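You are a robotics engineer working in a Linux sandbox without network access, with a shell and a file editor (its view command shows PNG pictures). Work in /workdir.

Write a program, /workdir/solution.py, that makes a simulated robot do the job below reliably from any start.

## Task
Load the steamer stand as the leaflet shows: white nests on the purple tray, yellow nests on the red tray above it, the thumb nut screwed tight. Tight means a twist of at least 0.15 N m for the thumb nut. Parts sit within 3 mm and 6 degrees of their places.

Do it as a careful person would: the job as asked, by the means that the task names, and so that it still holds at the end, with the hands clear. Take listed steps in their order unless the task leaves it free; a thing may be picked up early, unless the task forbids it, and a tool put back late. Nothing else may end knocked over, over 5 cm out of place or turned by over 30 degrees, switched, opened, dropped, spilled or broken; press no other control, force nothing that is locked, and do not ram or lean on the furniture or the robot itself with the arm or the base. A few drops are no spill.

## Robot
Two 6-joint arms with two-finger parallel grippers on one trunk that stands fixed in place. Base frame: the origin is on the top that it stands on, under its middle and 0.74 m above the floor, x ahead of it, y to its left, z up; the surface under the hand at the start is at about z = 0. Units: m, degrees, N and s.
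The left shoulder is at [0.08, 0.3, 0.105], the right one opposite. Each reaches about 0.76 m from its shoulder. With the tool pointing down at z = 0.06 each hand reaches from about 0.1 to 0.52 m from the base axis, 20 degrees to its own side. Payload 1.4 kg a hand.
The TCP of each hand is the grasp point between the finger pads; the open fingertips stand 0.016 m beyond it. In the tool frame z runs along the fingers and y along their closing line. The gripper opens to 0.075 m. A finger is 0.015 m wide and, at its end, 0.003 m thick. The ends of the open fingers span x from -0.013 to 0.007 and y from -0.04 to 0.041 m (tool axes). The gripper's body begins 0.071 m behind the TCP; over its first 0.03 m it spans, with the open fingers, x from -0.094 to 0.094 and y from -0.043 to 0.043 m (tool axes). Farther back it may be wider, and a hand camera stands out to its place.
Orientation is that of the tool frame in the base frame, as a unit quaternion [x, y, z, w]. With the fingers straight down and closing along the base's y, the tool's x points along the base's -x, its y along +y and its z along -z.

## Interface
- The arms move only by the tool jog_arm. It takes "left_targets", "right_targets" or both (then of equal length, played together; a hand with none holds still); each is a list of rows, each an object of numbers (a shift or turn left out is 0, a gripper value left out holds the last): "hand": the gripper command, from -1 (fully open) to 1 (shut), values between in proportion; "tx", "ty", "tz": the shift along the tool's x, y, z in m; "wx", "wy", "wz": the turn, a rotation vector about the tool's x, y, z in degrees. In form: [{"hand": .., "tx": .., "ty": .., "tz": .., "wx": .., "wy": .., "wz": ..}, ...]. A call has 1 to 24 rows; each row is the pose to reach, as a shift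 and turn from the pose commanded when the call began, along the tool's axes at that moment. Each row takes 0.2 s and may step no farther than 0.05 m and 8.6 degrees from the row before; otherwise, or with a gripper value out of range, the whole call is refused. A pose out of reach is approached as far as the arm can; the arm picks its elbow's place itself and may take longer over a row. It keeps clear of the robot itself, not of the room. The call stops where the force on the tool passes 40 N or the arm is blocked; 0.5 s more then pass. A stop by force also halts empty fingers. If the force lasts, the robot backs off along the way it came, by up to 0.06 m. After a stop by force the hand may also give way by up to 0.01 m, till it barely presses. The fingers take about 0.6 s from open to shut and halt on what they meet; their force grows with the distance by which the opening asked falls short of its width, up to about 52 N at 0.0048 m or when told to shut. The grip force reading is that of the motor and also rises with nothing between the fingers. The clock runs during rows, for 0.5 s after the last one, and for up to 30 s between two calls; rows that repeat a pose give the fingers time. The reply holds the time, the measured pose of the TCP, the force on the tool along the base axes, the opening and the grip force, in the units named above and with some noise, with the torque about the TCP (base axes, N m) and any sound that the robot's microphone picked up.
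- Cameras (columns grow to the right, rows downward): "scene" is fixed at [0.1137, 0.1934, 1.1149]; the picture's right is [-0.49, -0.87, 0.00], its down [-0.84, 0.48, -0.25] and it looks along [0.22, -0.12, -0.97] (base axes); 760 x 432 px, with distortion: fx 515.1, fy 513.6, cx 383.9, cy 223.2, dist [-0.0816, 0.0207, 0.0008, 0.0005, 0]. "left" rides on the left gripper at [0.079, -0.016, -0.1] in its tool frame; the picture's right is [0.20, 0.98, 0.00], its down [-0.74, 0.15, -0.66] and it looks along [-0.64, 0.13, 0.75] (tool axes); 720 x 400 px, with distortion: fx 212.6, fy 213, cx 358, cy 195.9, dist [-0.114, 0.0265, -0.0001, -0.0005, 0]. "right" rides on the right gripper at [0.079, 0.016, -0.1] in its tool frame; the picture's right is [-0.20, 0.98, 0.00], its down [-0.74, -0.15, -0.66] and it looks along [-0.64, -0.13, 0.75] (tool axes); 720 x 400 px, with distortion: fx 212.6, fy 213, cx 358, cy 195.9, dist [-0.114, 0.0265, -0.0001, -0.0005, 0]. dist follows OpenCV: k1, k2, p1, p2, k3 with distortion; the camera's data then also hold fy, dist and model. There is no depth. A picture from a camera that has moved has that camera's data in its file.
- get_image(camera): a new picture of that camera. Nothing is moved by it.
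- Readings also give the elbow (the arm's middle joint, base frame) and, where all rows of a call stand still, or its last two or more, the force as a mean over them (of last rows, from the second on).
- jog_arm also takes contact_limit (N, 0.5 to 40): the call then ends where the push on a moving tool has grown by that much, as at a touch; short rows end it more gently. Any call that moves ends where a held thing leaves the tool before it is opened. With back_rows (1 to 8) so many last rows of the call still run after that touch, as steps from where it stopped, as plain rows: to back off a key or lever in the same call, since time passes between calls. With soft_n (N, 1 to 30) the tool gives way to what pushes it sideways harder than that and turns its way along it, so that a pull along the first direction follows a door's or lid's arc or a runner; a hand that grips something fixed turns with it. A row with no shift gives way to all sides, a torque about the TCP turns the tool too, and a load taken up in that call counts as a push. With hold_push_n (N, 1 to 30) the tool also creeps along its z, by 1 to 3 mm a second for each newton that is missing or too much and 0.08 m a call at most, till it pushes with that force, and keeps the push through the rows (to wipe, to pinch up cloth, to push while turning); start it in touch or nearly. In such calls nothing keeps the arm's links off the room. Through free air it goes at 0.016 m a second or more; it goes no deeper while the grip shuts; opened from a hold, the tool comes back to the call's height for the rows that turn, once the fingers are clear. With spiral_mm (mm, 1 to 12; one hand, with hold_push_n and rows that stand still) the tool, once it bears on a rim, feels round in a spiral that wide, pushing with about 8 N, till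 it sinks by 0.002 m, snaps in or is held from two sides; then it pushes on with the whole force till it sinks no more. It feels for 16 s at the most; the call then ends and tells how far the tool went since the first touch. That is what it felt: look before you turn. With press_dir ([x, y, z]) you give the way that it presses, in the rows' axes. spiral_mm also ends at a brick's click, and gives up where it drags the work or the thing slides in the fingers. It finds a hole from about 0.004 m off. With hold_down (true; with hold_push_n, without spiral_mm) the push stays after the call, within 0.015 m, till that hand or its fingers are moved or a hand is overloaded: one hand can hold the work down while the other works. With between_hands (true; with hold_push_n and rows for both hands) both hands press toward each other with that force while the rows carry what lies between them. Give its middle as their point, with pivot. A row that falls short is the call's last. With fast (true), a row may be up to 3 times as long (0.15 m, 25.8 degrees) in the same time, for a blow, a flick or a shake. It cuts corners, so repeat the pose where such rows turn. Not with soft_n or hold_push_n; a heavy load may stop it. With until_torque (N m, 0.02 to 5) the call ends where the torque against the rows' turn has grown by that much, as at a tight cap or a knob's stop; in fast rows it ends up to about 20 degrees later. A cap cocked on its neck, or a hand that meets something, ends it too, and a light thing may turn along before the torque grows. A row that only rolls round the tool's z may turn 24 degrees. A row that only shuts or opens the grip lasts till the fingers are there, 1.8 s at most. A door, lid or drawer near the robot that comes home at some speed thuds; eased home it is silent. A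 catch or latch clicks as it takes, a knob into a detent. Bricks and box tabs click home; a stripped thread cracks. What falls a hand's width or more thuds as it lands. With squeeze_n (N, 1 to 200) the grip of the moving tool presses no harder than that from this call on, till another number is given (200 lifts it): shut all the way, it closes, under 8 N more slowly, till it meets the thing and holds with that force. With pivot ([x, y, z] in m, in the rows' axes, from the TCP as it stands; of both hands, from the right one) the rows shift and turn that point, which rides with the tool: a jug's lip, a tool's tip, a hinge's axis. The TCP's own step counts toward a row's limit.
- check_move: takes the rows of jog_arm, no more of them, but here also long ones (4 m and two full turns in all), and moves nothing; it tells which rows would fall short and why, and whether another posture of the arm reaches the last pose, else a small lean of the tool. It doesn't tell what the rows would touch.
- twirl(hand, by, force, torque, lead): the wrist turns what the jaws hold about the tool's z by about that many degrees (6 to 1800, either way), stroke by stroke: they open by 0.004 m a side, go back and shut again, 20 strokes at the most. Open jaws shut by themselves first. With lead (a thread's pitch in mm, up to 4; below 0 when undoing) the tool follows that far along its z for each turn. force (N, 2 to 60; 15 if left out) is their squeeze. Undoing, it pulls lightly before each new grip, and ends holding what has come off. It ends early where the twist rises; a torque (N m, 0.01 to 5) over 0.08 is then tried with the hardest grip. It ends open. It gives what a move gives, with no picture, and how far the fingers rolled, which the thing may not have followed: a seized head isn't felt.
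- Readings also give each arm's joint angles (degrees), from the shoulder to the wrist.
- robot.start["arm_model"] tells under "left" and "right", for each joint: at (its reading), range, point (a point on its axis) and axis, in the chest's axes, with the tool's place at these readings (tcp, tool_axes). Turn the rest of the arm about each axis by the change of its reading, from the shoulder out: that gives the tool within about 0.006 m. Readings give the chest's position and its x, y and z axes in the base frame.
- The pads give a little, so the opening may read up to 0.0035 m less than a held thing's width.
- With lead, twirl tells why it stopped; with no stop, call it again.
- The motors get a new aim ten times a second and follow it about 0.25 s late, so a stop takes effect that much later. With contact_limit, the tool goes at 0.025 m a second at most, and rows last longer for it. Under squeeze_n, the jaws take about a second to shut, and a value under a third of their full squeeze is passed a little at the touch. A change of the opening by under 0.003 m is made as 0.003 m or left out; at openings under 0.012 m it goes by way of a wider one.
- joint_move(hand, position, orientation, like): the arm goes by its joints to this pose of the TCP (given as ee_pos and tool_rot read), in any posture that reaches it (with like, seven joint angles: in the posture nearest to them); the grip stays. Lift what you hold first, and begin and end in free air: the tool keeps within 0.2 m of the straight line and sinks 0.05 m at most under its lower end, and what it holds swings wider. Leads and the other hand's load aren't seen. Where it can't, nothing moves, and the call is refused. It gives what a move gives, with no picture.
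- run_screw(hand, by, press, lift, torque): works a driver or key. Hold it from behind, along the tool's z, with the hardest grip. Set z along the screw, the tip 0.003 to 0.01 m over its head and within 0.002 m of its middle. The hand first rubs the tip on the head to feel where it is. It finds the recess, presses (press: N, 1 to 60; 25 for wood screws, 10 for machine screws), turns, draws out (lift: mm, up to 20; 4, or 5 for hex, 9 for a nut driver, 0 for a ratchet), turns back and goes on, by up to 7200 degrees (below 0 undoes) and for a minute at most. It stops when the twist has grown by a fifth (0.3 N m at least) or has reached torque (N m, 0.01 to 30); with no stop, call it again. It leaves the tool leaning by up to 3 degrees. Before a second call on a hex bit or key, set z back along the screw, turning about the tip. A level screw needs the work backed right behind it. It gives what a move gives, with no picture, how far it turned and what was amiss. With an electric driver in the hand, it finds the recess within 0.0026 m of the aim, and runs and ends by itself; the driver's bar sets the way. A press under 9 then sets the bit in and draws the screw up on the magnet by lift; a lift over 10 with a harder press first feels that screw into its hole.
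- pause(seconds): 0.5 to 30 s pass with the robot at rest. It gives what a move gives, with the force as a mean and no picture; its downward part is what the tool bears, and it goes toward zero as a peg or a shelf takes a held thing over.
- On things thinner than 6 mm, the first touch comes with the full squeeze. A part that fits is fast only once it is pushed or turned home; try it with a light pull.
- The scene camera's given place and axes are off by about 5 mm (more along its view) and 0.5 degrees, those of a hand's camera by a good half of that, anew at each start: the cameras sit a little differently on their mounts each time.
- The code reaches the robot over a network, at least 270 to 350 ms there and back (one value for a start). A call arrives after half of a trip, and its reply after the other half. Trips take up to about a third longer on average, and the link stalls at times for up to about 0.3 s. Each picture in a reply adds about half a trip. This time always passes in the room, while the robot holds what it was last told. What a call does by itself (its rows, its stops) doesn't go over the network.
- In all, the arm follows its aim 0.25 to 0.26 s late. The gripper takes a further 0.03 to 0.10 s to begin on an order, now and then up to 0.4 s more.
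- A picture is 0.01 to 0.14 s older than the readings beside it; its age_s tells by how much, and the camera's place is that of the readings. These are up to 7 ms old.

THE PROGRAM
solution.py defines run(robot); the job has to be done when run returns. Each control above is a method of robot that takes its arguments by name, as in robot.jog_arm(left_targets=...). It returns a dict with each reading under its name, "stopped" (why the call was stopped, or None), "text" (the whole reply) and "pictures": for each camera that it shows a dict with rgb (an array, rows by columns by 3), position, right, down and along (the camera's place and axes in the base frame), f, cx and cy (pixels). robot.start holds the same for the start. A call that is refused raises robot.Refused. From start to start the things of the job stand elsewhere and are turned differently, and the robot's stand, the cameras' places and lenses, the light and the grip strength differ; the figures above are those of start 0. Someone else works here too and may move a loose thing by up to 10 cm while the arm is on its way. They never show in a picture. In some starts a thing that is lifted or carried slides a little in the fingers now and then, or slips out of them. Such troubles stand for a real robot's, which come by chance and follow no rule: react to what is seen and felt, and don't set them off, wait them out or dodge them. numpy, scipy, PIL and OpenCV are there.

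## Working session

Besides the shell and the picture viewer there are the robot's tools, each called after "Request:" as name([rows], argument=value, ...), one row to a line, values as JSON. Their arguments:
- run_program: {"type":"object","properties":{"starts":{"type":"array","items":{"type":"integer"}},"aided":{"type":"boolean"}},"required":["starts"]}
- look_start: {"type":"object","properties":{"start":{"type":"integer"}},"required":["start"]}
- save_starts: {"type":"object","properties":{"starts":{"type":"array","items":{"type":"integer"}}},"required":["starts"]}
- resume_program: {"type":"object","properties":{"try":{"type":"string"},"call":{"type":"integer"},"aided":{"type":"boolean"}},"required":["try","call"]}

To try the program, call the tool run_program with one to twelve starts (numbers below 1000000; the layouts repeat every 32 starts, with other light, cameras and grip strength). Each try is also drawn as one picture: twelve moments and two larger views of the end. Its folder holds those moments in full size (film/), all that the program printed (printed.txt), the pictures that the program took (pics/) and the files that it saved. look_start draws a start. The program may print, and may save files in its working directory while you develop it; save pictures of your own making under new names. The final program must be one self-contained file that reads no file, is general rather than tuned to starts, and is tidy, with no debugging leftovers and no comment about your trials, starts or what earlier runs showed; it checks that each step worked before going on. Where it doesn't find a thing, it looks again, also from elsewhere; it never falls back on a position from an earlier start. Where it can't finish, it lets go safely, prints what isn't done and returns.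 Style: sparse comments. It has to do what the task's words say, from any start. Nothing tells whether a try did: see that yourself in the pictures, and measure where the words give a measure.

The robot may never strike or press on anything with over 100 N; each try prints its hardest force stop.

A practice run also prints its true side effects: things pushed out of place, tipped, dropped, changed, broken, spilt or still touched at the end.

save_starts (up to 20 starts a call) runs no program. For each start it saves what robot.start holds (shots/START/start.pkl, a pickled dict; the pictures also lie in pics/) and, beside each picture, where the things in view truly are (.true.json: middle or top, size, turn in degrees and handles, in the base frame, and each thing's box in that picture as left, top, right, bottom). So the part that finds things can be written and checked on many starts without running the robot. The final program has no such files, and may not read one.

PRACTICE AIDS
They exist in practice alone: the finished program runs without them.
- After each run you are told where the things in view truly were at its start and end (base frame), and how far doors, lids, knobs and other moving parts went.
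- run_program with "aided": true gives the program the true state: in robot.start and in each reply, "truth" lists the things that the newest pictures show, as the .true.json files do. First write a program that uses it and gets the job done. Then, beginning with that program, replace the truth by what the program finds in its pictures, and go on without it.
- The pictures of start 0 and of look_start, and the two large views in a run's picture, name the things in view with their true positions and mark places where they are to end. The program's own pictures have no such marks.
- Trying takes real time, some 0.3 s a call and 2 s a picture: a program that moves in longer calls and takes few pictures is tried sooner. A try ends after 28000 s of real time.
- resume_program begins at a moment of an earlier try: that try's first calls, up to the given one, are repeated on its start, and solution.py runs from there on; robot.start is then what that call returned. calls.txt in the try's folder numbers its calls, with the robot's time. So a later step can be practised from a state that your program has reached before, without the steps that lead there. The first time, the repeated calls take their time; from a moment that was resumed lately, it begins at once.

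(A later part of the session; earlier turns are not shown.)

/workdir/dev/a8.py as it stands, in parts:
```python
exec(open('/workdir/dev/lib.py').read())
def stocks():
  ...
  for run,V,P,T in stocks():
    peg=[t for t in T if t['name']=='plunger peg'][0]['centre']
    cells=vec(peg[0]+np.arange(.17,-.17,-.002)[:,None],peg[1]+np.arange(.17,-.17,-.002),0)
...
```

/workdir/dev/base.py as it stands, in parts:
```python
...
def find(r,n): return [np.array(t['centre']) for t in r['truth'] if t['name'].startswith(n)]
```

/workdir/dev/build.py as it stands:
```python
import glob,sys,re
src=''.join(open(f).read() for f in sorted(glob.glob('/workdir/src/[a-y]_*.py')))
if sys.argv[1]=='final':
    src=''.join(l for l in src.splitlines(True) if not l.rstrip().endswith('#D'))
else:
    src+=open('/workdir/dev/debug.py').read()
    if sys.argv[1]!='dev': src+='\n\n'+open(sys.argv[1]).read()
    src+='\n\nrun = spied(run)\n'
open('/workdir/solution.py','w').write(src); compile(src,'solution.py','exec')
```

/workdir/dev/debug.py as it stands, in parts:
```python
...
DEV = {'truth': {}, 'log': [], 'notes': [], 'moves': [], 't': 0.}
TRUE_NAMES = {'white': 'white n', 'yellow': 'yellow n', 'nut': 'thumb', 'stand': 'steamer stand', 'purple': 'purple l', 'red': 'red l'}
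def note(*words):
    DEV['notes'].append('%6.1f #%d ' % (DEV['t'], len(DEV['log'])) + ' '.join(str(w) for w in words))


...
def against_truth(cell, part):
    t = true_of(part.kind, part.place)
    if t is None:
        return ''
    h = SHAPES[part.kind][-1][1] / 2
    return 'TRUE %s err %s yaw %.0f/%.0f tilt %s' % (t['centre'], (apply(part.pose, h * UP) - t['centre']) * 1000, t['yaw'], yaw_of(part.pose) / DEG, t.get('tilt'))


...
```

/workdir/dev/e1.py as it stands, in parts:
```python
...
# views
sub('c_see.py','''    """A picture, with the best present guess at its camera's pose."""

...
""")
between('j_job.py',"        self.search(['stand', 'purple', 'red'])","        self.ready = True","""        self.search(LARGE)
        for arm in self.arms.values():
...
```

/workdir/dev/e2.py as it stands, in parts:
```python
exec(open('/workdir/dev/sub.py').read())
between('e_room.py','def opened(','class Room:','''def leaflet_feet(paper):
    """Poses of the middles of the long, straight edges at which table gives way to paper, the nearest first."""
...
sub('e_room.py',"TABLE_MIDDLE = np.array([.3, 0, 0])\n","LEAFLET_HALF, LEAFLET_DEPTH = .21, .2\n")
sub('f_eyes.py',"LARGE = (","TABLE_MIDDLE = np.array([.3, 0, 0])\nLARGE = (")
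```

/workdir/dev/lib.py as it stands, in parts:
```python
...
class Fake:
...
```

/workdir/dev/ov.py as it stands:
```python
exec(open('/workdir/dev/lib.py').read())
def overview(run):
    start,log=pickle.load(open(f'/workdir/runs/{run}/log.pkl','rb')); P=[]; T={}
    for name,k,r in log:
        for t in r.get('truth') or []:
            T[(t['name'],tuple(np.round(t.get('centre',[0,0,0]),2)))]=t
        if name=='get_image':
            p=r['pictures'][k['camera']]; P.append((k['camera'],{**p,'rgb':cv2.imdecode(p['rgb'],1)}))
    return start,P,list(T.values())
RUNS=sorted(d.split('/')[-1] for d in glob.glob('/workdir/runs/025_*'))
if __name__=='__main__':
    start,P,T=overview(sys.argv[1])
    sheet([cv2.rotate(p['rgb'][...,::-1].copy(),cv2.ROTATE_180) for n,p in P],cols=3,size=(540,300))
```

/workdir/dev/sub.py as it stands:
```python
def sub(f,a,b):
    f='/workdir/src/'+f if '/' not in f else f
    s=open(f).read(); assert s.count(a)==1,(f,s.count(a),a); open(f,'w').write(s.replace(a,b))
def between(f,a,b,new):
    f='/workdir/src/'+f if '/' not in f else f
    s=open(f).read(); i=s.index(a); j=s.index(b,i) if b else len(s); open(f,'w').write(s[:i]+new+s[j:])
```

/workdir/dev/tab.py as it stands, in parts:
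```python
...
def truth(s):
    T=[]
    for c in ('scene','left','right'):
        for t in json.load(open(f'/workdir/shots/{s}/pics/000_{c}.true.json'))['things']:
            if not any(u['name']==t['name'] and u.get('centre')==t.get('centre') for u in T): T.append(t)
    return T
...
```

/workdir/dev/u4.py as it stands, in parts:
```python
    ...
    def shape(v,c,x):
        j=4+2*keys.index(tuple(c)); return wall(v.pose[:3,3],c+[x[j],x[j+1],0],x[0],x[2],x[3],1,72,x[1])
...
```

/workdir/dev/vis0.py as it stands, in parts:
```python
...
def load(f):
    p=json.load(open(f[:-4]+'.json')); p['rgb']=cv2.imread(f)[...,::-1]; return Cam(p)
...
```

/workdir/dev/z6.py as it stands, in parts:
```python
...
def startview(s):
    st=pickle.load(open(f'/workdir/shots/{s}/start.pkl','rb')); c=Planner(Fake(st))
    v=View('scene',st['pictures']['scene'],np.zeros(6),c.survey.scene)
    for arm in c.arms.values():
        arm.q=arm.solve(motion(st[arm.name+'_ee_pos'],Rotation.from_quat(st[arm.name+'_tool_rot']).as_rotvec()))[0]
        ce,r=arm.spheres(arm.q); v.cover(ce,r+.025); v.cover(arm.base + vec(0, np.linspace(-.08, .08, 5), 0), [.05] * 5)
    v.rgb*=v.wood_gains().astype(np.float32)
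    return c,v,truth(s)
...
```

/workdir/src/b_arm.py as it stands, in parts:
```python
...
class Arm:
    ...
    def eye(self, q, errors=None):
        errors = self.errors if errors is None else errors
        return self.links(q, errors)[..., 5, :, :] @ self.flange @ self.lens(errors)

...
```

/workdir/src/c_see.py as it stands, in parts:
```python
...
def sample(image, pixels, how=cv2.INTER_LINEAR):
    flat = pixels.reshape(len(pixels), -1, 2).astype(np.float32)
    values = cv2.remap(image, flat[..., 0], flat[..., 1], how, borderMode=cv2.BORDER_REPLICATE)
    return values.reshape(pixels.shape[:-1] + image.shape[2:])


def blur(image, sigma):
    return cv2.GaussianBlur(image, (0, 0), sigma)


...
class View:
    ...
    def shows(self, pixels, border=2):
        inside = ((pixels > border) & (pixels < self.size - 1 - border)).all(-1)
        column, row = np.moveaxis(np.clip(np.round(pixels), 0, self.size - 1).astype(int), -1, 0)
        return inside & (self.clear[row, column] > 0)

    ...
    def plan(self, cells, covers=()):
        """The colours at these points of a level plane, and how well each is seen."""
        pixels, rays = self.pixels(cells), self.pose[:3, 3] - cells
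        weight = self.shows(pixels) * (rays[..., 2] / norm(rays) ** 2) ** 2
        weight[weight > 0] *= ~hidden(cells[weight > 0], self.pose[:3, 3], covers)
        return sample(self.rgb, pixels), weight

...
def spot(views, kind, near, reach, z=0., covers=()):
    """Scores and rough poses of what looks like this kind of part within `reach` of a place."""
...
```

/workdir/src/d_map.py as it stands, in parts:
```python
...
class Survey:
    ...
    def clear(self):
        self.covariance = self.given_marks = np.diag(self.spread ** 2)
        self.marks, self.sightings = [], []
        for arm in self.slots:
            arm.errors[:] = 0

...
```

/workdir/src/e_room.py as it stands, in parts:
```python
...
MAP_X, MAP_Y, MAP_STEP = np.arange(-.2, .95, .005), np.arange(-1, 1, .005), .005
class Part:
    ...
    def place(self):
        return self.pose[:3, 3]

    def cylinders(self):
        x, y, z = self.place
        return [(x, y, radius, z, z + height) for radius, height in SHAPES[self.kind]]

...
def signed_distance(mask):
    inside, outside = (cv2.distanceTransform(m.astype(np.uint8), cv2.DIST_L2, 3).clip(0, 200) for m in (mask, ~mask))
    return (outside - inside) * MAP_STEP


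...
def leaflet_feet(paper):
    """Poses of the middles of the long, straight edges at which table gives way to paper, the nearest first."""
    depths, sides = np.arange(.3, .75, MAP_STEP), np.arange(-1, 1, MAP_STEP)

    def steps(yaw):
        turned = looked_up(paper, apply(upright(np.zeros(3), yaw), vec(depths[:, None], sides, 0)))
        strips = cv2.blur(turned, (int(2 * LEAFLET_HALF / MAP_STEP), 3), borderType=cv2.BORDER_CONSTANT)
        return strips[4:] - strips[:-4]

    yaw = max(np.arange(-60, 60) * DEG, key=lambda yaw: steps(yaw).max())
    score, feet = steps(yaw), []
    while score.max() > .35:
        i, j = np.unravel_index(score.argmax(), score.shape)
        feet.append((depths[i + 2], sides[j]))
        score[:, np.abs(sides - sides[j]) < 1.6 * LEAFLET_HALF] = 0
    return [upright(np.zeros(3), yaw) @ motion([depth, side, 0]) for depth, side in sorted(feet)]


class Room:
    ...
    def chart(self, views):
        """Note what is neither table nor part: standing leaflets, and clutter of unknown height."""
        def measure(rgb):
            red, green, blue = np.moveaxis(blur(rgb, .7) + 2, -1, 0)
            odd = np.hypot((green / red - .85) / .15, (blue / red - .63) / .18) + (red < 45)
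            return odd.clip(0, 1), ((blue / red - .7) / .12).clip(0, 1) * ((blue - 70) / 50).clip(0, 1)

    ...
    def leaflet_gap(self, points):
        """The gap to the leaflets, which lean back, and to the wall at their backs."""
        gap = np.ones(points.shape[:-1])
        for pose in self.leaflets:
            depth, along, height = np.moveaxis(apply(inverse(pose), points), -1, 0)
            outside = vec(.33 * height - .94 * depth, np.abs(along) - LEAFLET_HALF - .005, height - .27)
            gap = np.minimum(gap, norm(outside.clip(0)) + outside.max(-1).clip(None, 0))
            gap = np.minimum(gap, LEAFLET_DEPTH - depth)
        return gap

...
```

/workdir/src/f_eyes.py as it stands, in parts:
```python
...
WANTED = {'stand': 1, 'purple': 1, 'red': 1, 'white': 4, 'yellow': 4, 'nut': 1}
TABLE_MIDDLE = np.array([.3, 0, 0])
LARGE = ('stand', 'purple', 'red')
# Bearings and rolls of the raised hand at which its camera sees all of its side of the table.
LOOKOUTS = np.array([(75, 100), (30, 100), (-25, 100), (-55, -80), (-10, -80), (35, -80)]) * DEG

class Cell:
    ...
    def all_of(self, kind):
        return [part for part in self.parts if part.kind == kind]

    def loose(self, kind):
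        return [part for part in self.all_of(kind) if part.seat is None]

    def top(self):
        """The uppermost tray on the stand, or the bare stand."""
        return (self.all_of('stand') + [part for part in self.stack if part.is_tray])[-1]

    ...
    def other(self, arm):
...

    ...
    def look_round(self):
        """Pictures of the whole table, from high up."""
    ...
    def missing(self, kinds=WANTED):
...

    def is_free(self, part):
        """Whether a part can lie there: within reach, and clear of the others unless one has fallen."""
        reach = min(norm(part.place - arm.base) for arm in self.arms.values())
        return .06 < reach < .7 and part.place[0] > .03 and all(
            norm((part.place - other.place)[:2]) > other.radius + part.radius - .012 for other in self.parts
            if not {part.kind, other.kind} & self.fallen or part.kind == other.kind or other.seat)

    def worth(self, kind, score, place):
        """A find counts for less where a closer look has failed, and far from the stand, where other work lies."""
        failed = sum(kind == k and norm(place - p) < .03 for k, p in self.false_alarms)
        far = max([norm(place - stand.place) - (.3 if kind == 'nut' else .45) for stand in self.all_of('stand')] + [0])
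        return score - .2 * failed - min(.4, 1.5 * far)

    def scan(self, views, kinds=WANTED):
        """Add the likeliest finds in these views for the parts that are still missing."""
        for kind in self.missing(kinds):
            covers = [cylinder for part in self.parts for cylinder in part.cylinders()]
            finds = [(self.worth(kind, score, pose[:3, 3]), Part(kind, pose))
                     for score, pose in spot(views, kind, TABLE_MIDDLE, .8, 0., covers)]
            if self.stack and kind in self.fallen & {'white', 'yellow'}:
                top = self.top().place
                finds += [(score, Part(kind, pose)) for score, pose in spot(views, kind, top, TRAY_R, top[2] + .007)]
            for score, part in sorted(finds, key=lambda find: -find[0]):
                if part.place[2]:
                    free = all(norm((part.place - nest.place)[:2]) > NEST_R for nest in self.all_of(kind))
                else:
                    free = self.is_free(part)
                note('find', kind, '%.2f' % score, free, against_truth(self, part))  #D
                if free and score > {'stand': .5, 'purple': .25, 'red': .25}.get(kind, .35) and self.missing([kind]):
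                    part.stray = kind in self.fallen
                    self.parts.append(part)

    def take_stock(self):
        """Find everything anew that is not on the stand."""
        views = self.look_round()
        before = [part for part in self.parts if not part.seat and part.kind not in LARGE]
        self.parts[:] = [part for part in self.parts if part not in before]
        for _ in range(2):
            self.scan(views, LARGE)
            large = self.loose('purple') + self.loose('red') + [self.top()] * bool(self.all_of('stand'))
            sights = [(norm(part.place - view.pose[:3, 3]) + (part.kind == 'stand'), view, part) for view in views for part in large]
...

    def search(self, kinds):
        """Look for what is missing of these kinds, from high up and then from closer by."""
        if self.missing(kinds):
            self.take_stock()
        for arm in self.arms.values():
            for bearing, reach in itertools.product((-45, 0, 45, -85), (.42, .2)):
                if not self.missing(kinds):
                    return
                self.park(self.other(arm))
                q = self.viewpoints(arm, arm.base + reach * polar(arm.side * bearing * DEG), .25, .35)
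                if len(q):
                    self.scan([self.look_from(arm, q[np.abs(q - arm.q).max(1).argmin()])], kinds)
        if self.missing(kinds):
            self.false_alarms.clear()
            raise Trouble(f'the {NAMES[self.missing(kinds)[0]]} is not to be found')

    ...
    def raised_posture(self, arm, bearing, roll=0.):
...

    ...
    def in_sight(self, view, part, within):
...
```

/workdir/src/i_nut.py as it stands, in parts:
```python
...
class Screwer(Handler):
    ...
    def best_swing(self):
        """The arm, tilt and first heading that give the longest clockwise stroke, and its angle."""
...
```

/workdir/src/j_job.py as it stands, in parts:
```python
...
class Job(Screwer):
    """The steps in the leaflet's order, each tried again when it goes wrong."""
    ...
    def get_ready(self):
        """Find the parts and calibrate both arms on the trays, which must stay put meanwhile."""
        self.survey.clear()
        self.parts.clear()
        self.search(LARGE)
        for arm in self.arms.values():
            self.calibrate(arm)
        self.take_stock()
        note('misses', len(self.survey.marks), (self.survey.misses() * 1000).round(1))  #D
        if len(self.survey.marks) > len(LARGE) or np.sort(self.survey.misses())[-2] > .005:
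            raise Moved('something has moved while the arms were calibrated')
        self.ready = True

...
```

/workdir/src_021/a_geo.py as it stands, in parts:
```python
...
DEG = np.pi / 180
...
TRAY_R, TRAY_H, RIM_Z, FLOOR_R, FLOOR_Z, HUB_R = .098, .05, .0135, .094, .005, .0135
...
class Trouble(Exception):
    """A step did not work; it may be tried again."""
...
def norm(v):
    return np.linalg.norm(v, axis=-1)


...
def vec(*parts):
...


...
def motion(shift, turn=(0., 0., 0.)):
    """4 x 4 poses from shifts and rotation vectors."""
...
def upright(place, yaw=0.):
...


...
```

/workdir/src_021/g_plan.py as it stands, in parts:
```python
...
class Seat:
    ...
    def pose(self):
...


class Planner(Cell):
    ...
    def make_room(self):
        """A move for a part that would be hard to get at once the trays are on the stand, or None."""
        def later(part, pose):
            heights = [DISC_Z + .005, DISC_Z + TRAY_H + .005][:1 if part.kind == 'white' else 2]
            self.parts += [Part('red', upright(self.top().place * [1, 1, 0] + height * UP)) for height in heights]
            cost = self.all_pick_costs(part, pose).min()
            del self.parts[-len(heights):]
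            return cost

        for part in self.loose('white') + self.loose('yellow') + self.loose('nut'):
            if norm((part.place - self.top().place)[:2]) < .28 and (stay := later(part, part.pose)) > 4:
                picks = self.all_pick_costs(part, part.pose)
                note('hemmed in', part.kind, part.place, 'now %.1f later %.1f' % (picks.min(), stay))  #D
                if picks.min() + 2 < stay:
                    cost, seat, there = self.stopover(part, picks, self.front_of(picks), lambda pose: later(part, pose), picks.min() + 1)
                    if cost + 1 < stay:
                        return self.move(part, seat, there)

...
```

View /workdir/dev/m1.png

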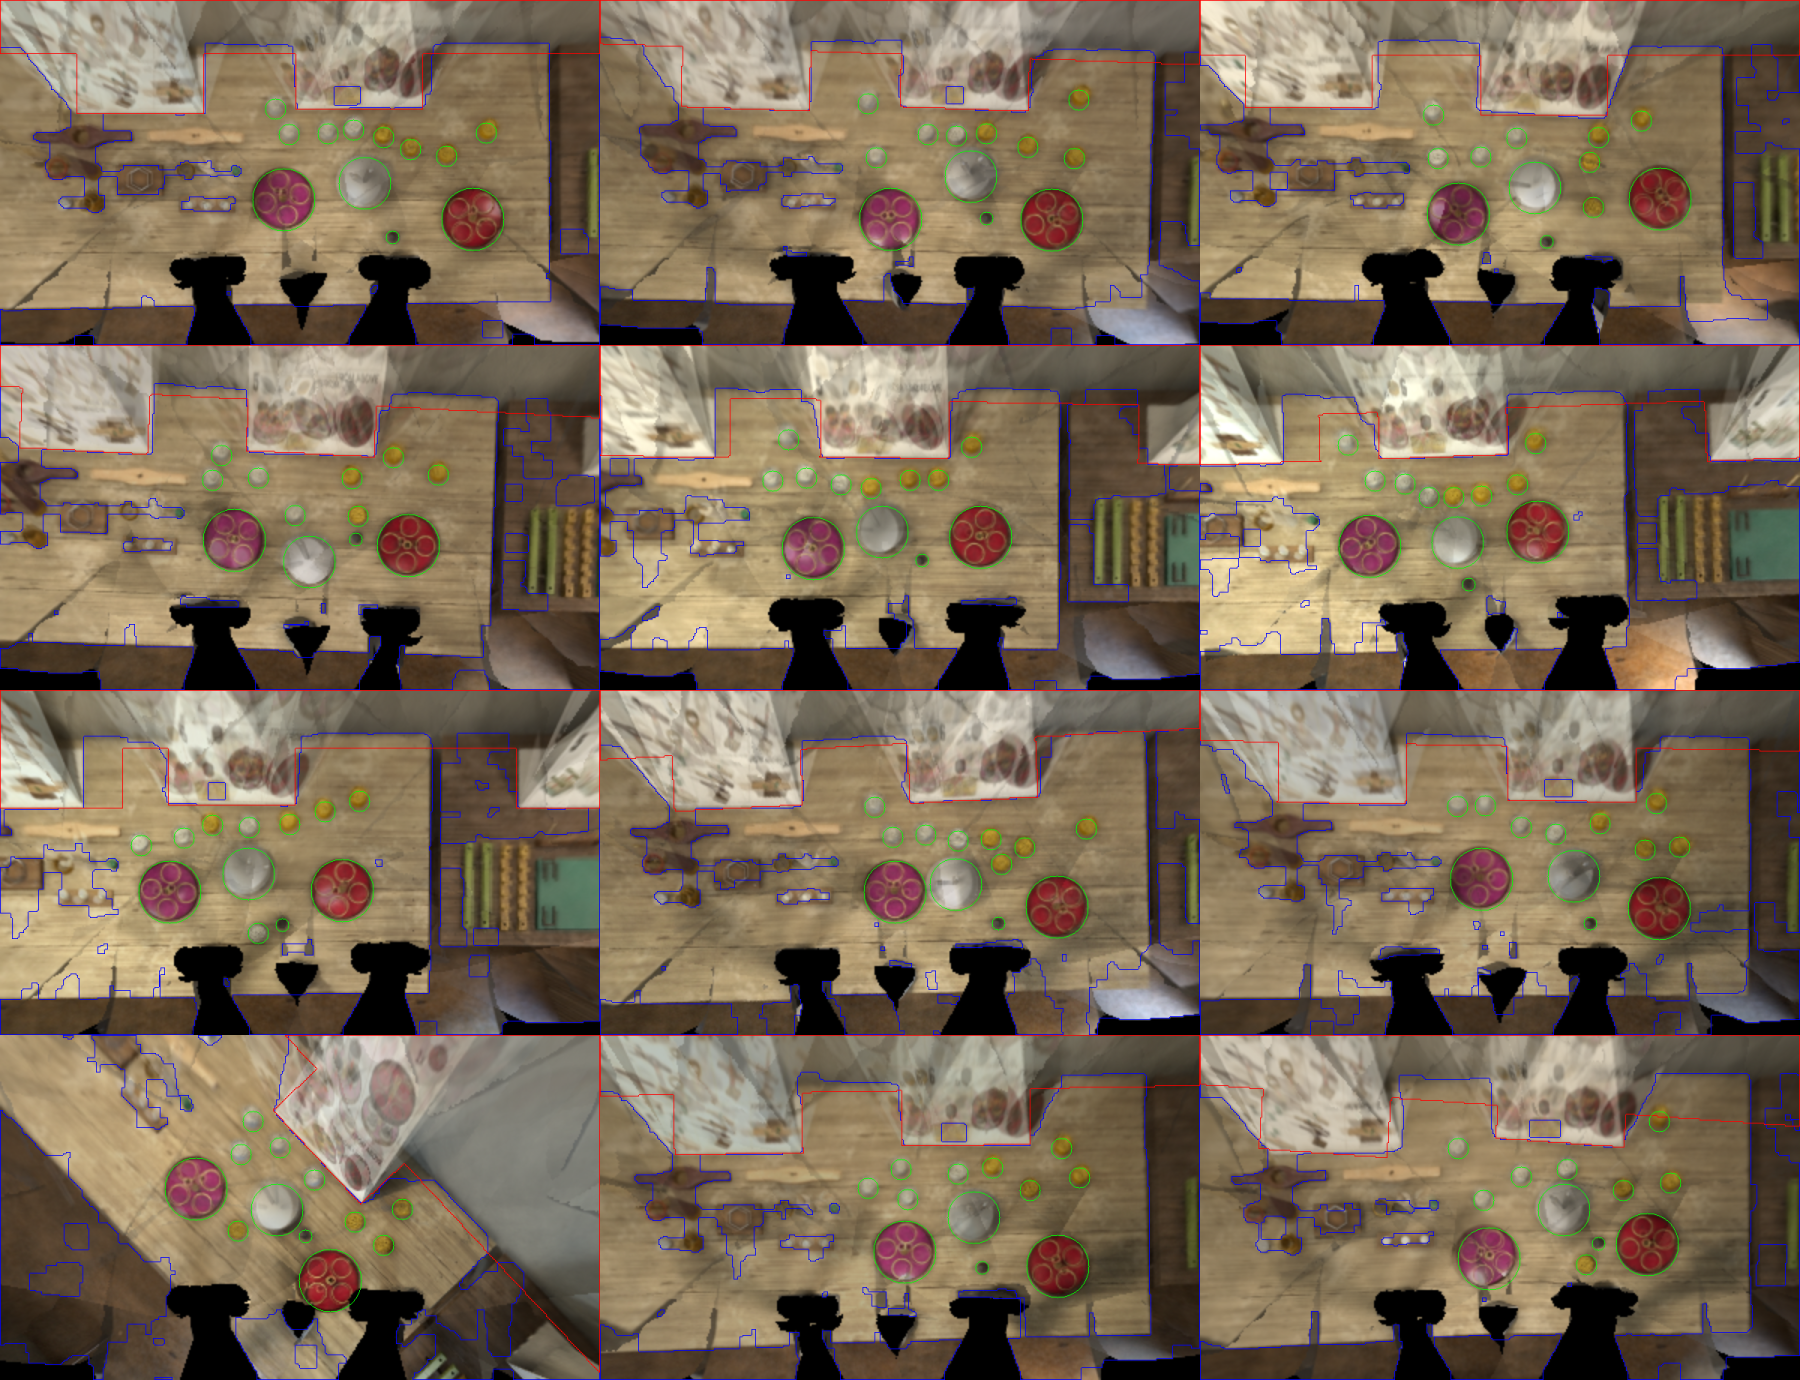

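```bash
cd /workdir && cat > dev/e3.py <<'E'
exec(open('/workdir/dev/sub.py').read())
sub('e_room.py',"LEAFLET_DEPTH - depth)","LEAFLET_DEPTH - depth + .1 * (np.abs(along) - .4).clip(0))")
sub('e_room.py',"at which table gives way to paper, the nearest first.","at which table gives way to paper.")
sub('e_room.py',"        feet.append((depths[i + 2], sides[j]))\n","        feet.append(upright(np.zeros(3), yaw) @ motion([depths[i + 2], sides[j], 0]))\n")
sub('e_room.py',"    return [upright(np.zeros(3), yaw) @ motion([depth, side, 0]) for depth, side in sorted(feet)]\n","    return feet\n")
sub('c_see.py',"weight = self.shows(pixels) * (rays[..., 2] / norm(rays) ** 2) ** 2","margin = sample(blur(self.clear.astype(np.float32), 3), pixels) ** 8\n        weight = self.shows(pixels) * margin * (rays[..., 2] / norm(rays) ** 2) ** 2")
between('f_eyes.py',"    def is_free(","    def search(",'''    def is_free(self, part):
        """Whether a part can lie there: within reach, and clear of the others unless one has fallen."""
        others = [other for other in self.parts if other.kind == part.kind or not part.place[2]
                  and (other.seat or not {part.kind, other.kind} & self.fallen)]
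        apart = all(norm((part.place - other.place)[:2]) > other.radius + part.radius - .012 for other in others)
        reach = min(norm(part.place - arm.base) for arm in self.arms.values())
        return apart and .06 < reach < .7 and part.place[0] > .03 and self.room.leaflet_gap(part.place) > 0

    def worth(self, kind, score, place):
        """A find counts for less where a closer look has failed, and far from the stand, where other work lies."""
        failed = sum(kind == k and norm(place - p) < .03 for k, p in self.false_alarms)
        far = max([norm(place - stand.place) - (.3 if kind == 'nut' else .45) for stand in self.all_of('stand')] + [0])
        return score - .2 * failed - min(.4, 1.5 * far)

    def scan(self, views, kinds=WANTED, former=()):
        """Add the likeliest finds in these views for the missing parts, which may still be at their former places."""
        for kind in self.missing(kinds):
            covers = [cylinder for part in self.parts for cylinder in part.cylinders()]
            spots = spot(views, kind, TABLE_MIDDLE, .8, 0., covers)
            if self.stack and kind in self.fallen & {'white', 'yellow'}:
                spots += spot(views, kind, self.top().place, TRAY_R, self.top().place[2] + .007)
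            finds = [(self.worth(kind, score, pose[:3, 3]), Part(kind, pose)) for score, pose in spots]
            finds += [(.5, part) for part in former if part.kind == kind]
            for score, part in sorted(finds, key=lambda find: -find[0]):
                score > .33 and note('find', kind, '%.2f' % score, self.is_free(part), against_truth(self, part))  #D
                if score > LEAST_SCORES.get(kind, .35) and self.missing([kind]) and self.is_free(part):
                    part.stray = kind in self.fallen
                    self.parts.append(part)

    def measure_large(self, views):
        """Measure the stand and the trays in all views, the nearest first. Gives those that none showed."""
        large = [part for part in self.parts if part.kind in LARGE and not part.stray
                 and not any(tray.is_tray and tray.seat.base is part for tray in self.stack)]
        sights = sorted(itertools.product(views, large), key=lambda sight: (
            not sight[1].is_tray, norm(sight[1].place - sight[0].pose[:3, 3])))
        seen = []
        for view, part in sights:
            if self.in_sight(view, part, .55) and self.measure(view, part) is not None:
                seen.append(part)
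                for each in views:
                    each.pose = each.arm.eye(each.q)
        return [part for part in large if part not in seen]

    def take_stock(self):
        """Find everything anew that is not on the stand."""
        views = self.look_round()
        former = [part for part in self.parts if not (part.seat or part.stray or part.kind in LARGE)]
        self.parts[:] = [part for part in self.parts if part not in former]
        self.scan(views, LARGE)
        gone = [part for part in self.measure_large(views) if not part.seat]
        if gone:
            self.parts[:] = [part for part in self.parts if part not in gone]
            self.scan(views, LARGE, gone)
        self.room.chart(views)
        self.scan(views, WANTED, former)
        self.room.chart(views)
        sides = [part.place[1] + way * part.radius for part in self.parts for way in (-1, 1)] + self.span
        self.span = [min(sides), max(sides)]

''')
sub('f_eyes.py',"LARGE = ('stand', 'purple', 'red')\n","LARGE = ('stand', 'purple', 'red')\nLEAST_SCORES = {'stand': .45, 'purple': .25, 'red': .25}\n")
sub('f_eyes.py',"finds += [(.5, part) for part in former if part.kind == kind]","finds += [(LEAST_SCORES.get(kind, .5) + .01, part) for part in former if part.kind == kind]")
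sub('j_job.py',"len(self.survey.marks) > len(LARGE) or ","")
E
python dev/e3.py; cat > dev/v2.py <<'E'
exec(open('/workdir/dev/lib.py').read())
sys.path.insert(0,'/workdir/dev')
from tab import truth
import os
ALL=sorted(map(int,os.listdir('/workdir/shots')))
def layout(s):
    T=truth(s)
    for o in ALL:
        if o%32==s%32: T+=[t for t in truth(o) if 'centre' in t and not any(u['name']==t['name'] and norm(np.subtract(u['centre'],t['centre']))<.005 for u in T)]
    return T
def setup(s):
    st=pickle.load(open(f'/workdir/shots/{s}/start.pkl','rb'))
    c=Job(Fake(st)); T=layout(s)
    for k,n in TRUE_NAMES.items():
        for t in T:
            if t['name'].startswith(n) and not any(norm(p.place[:2]-t['centre'][:2])<.005 for p in c.parts): c.parts.append(Part(k,upright([*t['centre'][:2],0],t['yaw']*DEG)))
    c.room.leaflets=[upright([*t['centre'][:2],0],(t['yaw']+90)*DEG)@motion([-.093,0,0]) for t in T if t['name']=='steamer leaflet']
    cells=vec(MAP_X[:,None],MAP_Y); m=np.zeros(cells.shape[:2],bool)
    for t in T:
        if t['name'] in('plunger cap','plunger peg','stiff dough ball'): m|=norm(cells-t['centre'][:2])<.03
    c.room.clutter=signed_distance(m)
    sides=[p.place[1]+w*p.radius for p in c.parts for w in(-1,1)]+c.span; c.span=[min(sides),max(sides)]
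    for arm in c.arms.values(): arm.q=c.raised_posture(arm,arm.side*95*DEG)
    return c
if sys.argv[0].endswith('v2.py'):
  for s in map(int,sys.argv[1:]):
    c=setup(s); out=[]; t0=time.time(); n=0
    try:
      for kind in ('purple','white','red','yellow','nut'):
        while c.loose(kind):
            arm,part,grip,seat=kind in ('purple', 'red') and c.make_room() or c.plan(kind); n+=1
            tilt=np.arcsin(-grip[2,0])/DEG
            out.append('%s:%s%d(%s)%s'%(part.kind[0],arm.name[0].upper(),round(tilt),DEV['notes'][-1].split('cost ')[1].split()[0],'' if seat.base else '>T'))
            part.pose=seat.pose
            if seat.base: part.seat=seat; c.stack.append(part)
            if n>25: raise Trouble('loop')
      a,tilt,h,ang=c.best_swing(); out.append('swing %s %.0f %.0f'%(a.name[0],tilt/DEG,ang/DEG))
    except Trouble as e: out.append(str(e))
    out+=['['+n.split('hemmed in')[1]+']' for n in DEV['notes'] if 'hemmed' in n]; DEV['notes'].clear()
    print(s,'L%d'%len(c.room.leaflets),len(c.parts),' '.join(out),'%.0fs'%(time.time()-t0),flush=True)
E
(python dev/a6.py | cut -c1-150 > dev/o1.txt 2>&1 &) ; timeout 560 python dev/v2.py $(seq 0 31); cat dev/o1.txt
```

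```text
0 L1 12 p:L40(4.3) w:L0(0.5) w:L10(0.2) w:L15(0.7) w:L30(1.8) r:L20(2.5) y:R20(0.6) y:L20(1.0) y:R25(1.2) y:R35(2.8) n:L10(1.9) swing l 20 160 13s
1 L0 12 p:R40(4.3) w:L5(0.2) w:L0(0.5) w:L15(0.5) w:L0(0.8) r:R25(3.0) y:R10(0.3) y:R15(0.5) y:R20(0.6) y:R25(1.0) n:L40(4.0) swing l 20 150 11s
2 L0 12 p:L40(4.2) w:R5(0.1) w:L15(0.6) w:R30(1.5) w:L35(1.8) r:R20(2.5) y:R5(0.1) y:R10(0.2) y:R10(0.2) y:R10(0.5) n:R15(1.6) swing r 20 120 12s
3 L1 12 p:L40(4.3) w:L5(0.1) w:L0(0.7) w:L10(0.3) w:L30(1.6) r:L20(2.6) y:R15(0.4) y:R20(0.8) y:R30(1.4) y:R35(4.3) n:R35(4.3) swing l 20 150 13s
4 L1 12 p:L40(4.3) w:L15(0.7) w:L30(1.6) w:R30(2.0) w:L40(3.0) r:L20(2.6) y:R15(0.4) y:L30(1.3) y:L25(1.5) y:R35(2.2) n:L-10(4.4) swing l 20 150 13s
5 L0 12 p:R40(4.3) w:R5(0.1) w:R5(0.4) w:R30(1.5) w:L35(1.8) r:R20(2.5) y:R5(0.2) y:R5(0.3) y:R20(0.6) y:R30(1.3) n:R-10(6.3) swing r 20 160 11s
6 L0 12 p:R40(4.2) w:R10(0.2) w:R5(0.4) w:R15(0.6) w:L40(2.6) r:R20(2.5) y:R5(0.2) y:R10(0.2) y:R-5(2.9) y:R45(2.9) n:R25(2.4) swing r 20 160 13s
7 L1 12 p:L40(4.3) w:L5(0.1) w:L10(0.3) w:L0(0.7) w:L30(1.7) r:L20(2.5) y:L15(0.4) y:R20(0.7) y:L25(1.5) y:R40(2.5) n:L15(1.5) swing l 20 160 13s
8 L0 12 p:L40(4.2) w:L30(1.8) w:R15(1.3) w:L30(1.5) w:R35(2.1) r:R20(2.5) y:R5(0.1) y:R10(0.2) y:R30(1.7) y:R35(2.1) n:R35(3.3) swing r 20 160 11s
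9 L0 12 p:R40(4.3) w:R5(0.3) w:R15(0.6) w:R30(1.8) w:L45(3.1) r:R20(2.5) y:R5(0.1) y:R10(0.2) y:R10(0.2) y:R35(2.1) n:R-10(3.8) swing r 20 160 10s
10 L0 12 p:R40(4.3) w:R15(0.5) w:R10(0.9) w:R30(1.5) w:L35(1.8) r:R20(2.5) y:R5(0.2) y:R5(0.2) y:R5(0.4) y:R30(1.3) n:R-15(4.8) swing r 20 160 9s
11 L0 12 p:L40(4.3) w:L5(0.1) w:L5(0.7) w:L10(0.4) w:L35(2.0) r:R25(2.9) y:R10(0.3) y:R15(0.8) y:R20(0.8) y:L-10(1.7) n:L25(2.3) swing l 20 160 10s
12 L1 12 p:L40(4.2) w:L5(0.1) w:L10(0.3) w:L5(0.6) w:L50(3.8) r:L20(2.5) y:L20(0.8) y:R25(0.9) y:R30(1.7) y:L15(2.3) n:L40(3.9) swing l 20 160 11s
13 L0 12 p:R40(4.3) w:R5(0.1) w:R0(0.3) w:R10(0.3) w:R35(2.2) r:R20(2.5) y:R10(0.2) y:R-5(1.2) y:R-5(2.3) y:R40(2.3) n:R15(1.6) swing r 20 160 11s
14 L0 12 p:R40(4.2) w:R5(0.5) w:R15(0.5) w:R30(1.5) w:L35(1.9) r:R20(2.5) y:R10(0.2) y:R10(0.4) y:R0(1.6) y:R45(3.5) n:R-10(4.1) swing r 20 160 10s
15 L0 12 y:L20(0.6)>T p:L40(4.4) w:L0(0.5) w:L0(0.6) w:L10(0.2) w:L15(0.7) r:L25(2.9) y:L15(0.3) y:R15(0.4) y:R20(0.8) y:R35(2.3) n:L15(1.6) swing l 20 150 [ yellow [0.5  0.05 0.  ] now 0.3 later 4.8] 11s
16 L0 12 p:R40(4.3) w:R15(0.7) w:L30(1.8) w:L-5(1.3) w:R30(1.8) r:R20(2.5) y:R5(0.1) y:R10(0.2) y:R10(0.3) y:R20(1.0) n:R15(1.6) swing r 20 160 10s
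17 L1 12 p:L35(4.4) w:L0(0.1) w:L5(0.2) w:L0(1.4) w:L15(0.5) r:L20(2.5) y:L5(0.4) y:L10(0.6) y:L25(0.9) y:R25(1.2) n:L15(1.6) swing l 20 160 10s
18 L1 12 p:L40(4.3) w:L10(0.2) w:L10(0.4) w:L5(0.6) w:L35(1.8) r:L20(2.5) y:R25(0.9) y:L30(1.5) y:L20(2.9) y:R45(3.2) n:L30(2.9) swing l 20 160 9s
19 L1 12 p:L40(4.3) w:L5(0.1) w:L10(0.2) w:L5(0.9) w:L35(1.9) r:R25(3.1) y:R15(0.4) y:R25(1.0) y:R35(2.2) y:L-10(2.2) n:R25(2.2) swing l 20 150 9s
20 L1 12 p:L40(4.3) w:L5(0.1) w:L0(0.5) w:L15(0.5) w:L35(2.0) r:R30(3.3) y:R15(0.4) y:R25(1.0) y:R35(2.3) y:R50(4.6) n:L15(1.5) swing l 20 150 9s
21 L0 12 p:L40(4.3) w:R0(0.4) w:R15(0.9) w:R10(1.3) w:L30(1.5) r:R20(2.8) y:R5(0.0) y:R5(0.1) y:R15(0.5) y:R30(1.6) n:R10(2.0) swing r 20 140 9s
22 L1 12 p:L40(4.3) w:L5(0.1) w:L10(0.2) w:L0(0.8) w:L40(2.5) r:L20(2.5) y:L10(0.3) y:R20(0.6) y:L0(1.3) y:R35(2.2) n:L-10(3.5) swing l 20 160 15s
23 L0 12 p:R40(4.3) w:R0(0.3) w:R10(0.3) w:R30(1.5) w:L30(1.5) r:R20(2.5) y:R5(0.1) y:R5(0.1) y:R0(0.4) y:R25(1.3) n:R-10(3.6) swing r 20 160 14s
24 L0 12 p:L40(4.3) w:L5(0.1) w:L10(0.2) w:L5(0.8) w:L30(1.6) r:R20(2.5) y:R10(0.5) y:R15(0.3) y:R15(0.8) y:R25(1.0) n:R15(1.5) swing r 20 160 12s
25 L1 12 p:L40(4.3) w:L0(0.8) w:L5(0.2) w:L0(0.6) w:L10(0.3) r:L20(2.5) y:L10(0.2) y:L25(1.2) y:R25(1.3) y:R30(1.8) n:L15(1.5) swing l 20 160 14s
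26 L1 12 p:L40(4.3) w:L0(0.5) w:L5(0.1) w:L5(0.4) w:L30(1.6) r:L25(3.1) y:R15(0.4) y:R15(0.5) y:R25(1.2) y:L-5(2.1) n:L15(1.6) swing l 20 150 15s
27 L0 12 p:R40(4.2) w:L5(0.0) w:R10(0.2) w:L5(0.3) w:L30(1.6) r:R20(2.5) y:R5(0.1) y:R10(0.3) y:R15(0.4) y:R30(1.6) n:R30(2.7) swing l 20 150 13s
28 L0 12 p:R40(4.3) w:R5(0.4) w:R15(0.7) w:L40(2.4) w:L35(2.0) r:R20(2.5) y:R5(0.1) y:R10(0.2) y:R15(0.3) y:R30(1.7) n:R-10(5.4) swing r 20 160 12s
29 L0 12 p:L40(4.3) w:L10(0.2) w:L0(0.7) w:L15(0.9) w:L10(1.4) r:R30(3.3) y:R15(0.4) y:R20(0.8) y:R30(1.4) y:R35(2.7) n:R35(3.7) swing l 20 150 13s
30 L0 12 p:L40(4.3) w:L5(0.1) w:L5(0.8) w:L15(0.5) w:L30(1.6) r:L30(3.3) y:R20(0.7) y:R20(1.0) y:L35(2.1) y:L15(2.1) n:L15(1.5) swing l 20 160 13s
31 L1 12 p:L35(4.4) w:L0(0.0) w:L0(0.6) w:L5(0.2) w:L45(3.5) r:L20(2.5) y:L20(0.6) y:L0(1.1) y:R35(1.8) y:R35(2.1) n:L40(4.1) swing l 20 160 13sTraceback (most recent call last):
  File "/workdir/dev/a6.py", line 29, in <module>
    print(run[9:],'%.0fs'%dt,'missing',c.missing(),'err',' '.join('%s%.0f'%(p.kind[0],e) for p,e in zip(c.parts,E)),'marks',len(c.survey.marks),'sightings',[sum(s[0] is a for s in c.survey.sightings) for a in c.arms.values()],'miss %.1f'%(c.survey.misses().max()*1000),'wall %.2f'%c.room.wall,[(p[:2,3].round(2).tolist(),round(float(yaw_of(p))/DEG),round(float(h),2)) for p,h in c.room.leaflets])
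                                                                                                                                                                                                                                                                                         ^^^^^^^^^^^
AttributeError: 'Room' object has no attribute 'wall'
```

```bash
cd /workdir && sed -i "s/,'wall %.2f'%c.room.wall,.*$/,len(c.room.leaflets))/" dev/a6.py && python dev/a6.py | cut -c1-150 && python dev/build.py dev
```

```text
10 9s missing [] err s3 p3 r5 w3 w4 w2 w1 y1 y3 y1 y1 n3 marks 3 sightings [2, 8] miss 1.1 2
110 9s missing [] err s6 p8 r11 w9 w12 w13 w16 y14 y11 y9 y18 n4 marks 3 sightings [2, 6] miss 0.7 2
112 9s missing [] err s2 p7 r17 w7 w3 w6 w3 y9 y9 y9 y8 n4 marks 3 sightings [5, 3] miss 1.2 2
120 9s missing [] err s9 p10 r21 w17 w13 w16 w18 y18 y20 y26 y29 n15 marks 3 sightings [6, 6] miss 0.7 2
147 7s missing [] err s2 p3 r2 w4 w1 w5 w3 y4 y4 y1 y1 n3 marks 3 sightings [6, 6] miss 1.0 3
150 10s missing [] err s6 p12 r3 w12 w11 w9 w17 y6 y8 y9 y11 n5 marks 3 sightings [10, 3] miss 1.8 3
153 9s missing [] err s7 p11 r4 w14 w10 w4 w3 y4 y6 y3 y2 n6 marks 3 sightings [7, 3] miss 0.4 3
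23 10s missing [] err s4 p3 r11 w9 w6 w10 w5 y12 y9 y9 y14 n5 marks 3 sightings [2, 9] miss 1.2 2
28 10s missing [] err s7 p4 r7 w7 w6 w7 w7 y8 y8 y8 y7 n6 marks 3 sightings [2, 9] miss 2.0 2
4 9s missing [] err s8 p11 r3 w9 w9 w11 w13 y5 y5 y8 y9 n8 marks 3 sightings [4, 5] miss 0.3 2
5 9s missing [] err s4 p4 r9 w12 w11 w8 w12 y12 y9 y9 y16 n3 marks 3 sightings [2, 8] miss 1.4 2
6 9s missing [] err s15 p10 r16 w18 w14 w11 w13 y17 y13 y16 y17 n14 marks 3 sightings [2, 7] miss 1.6 2
```

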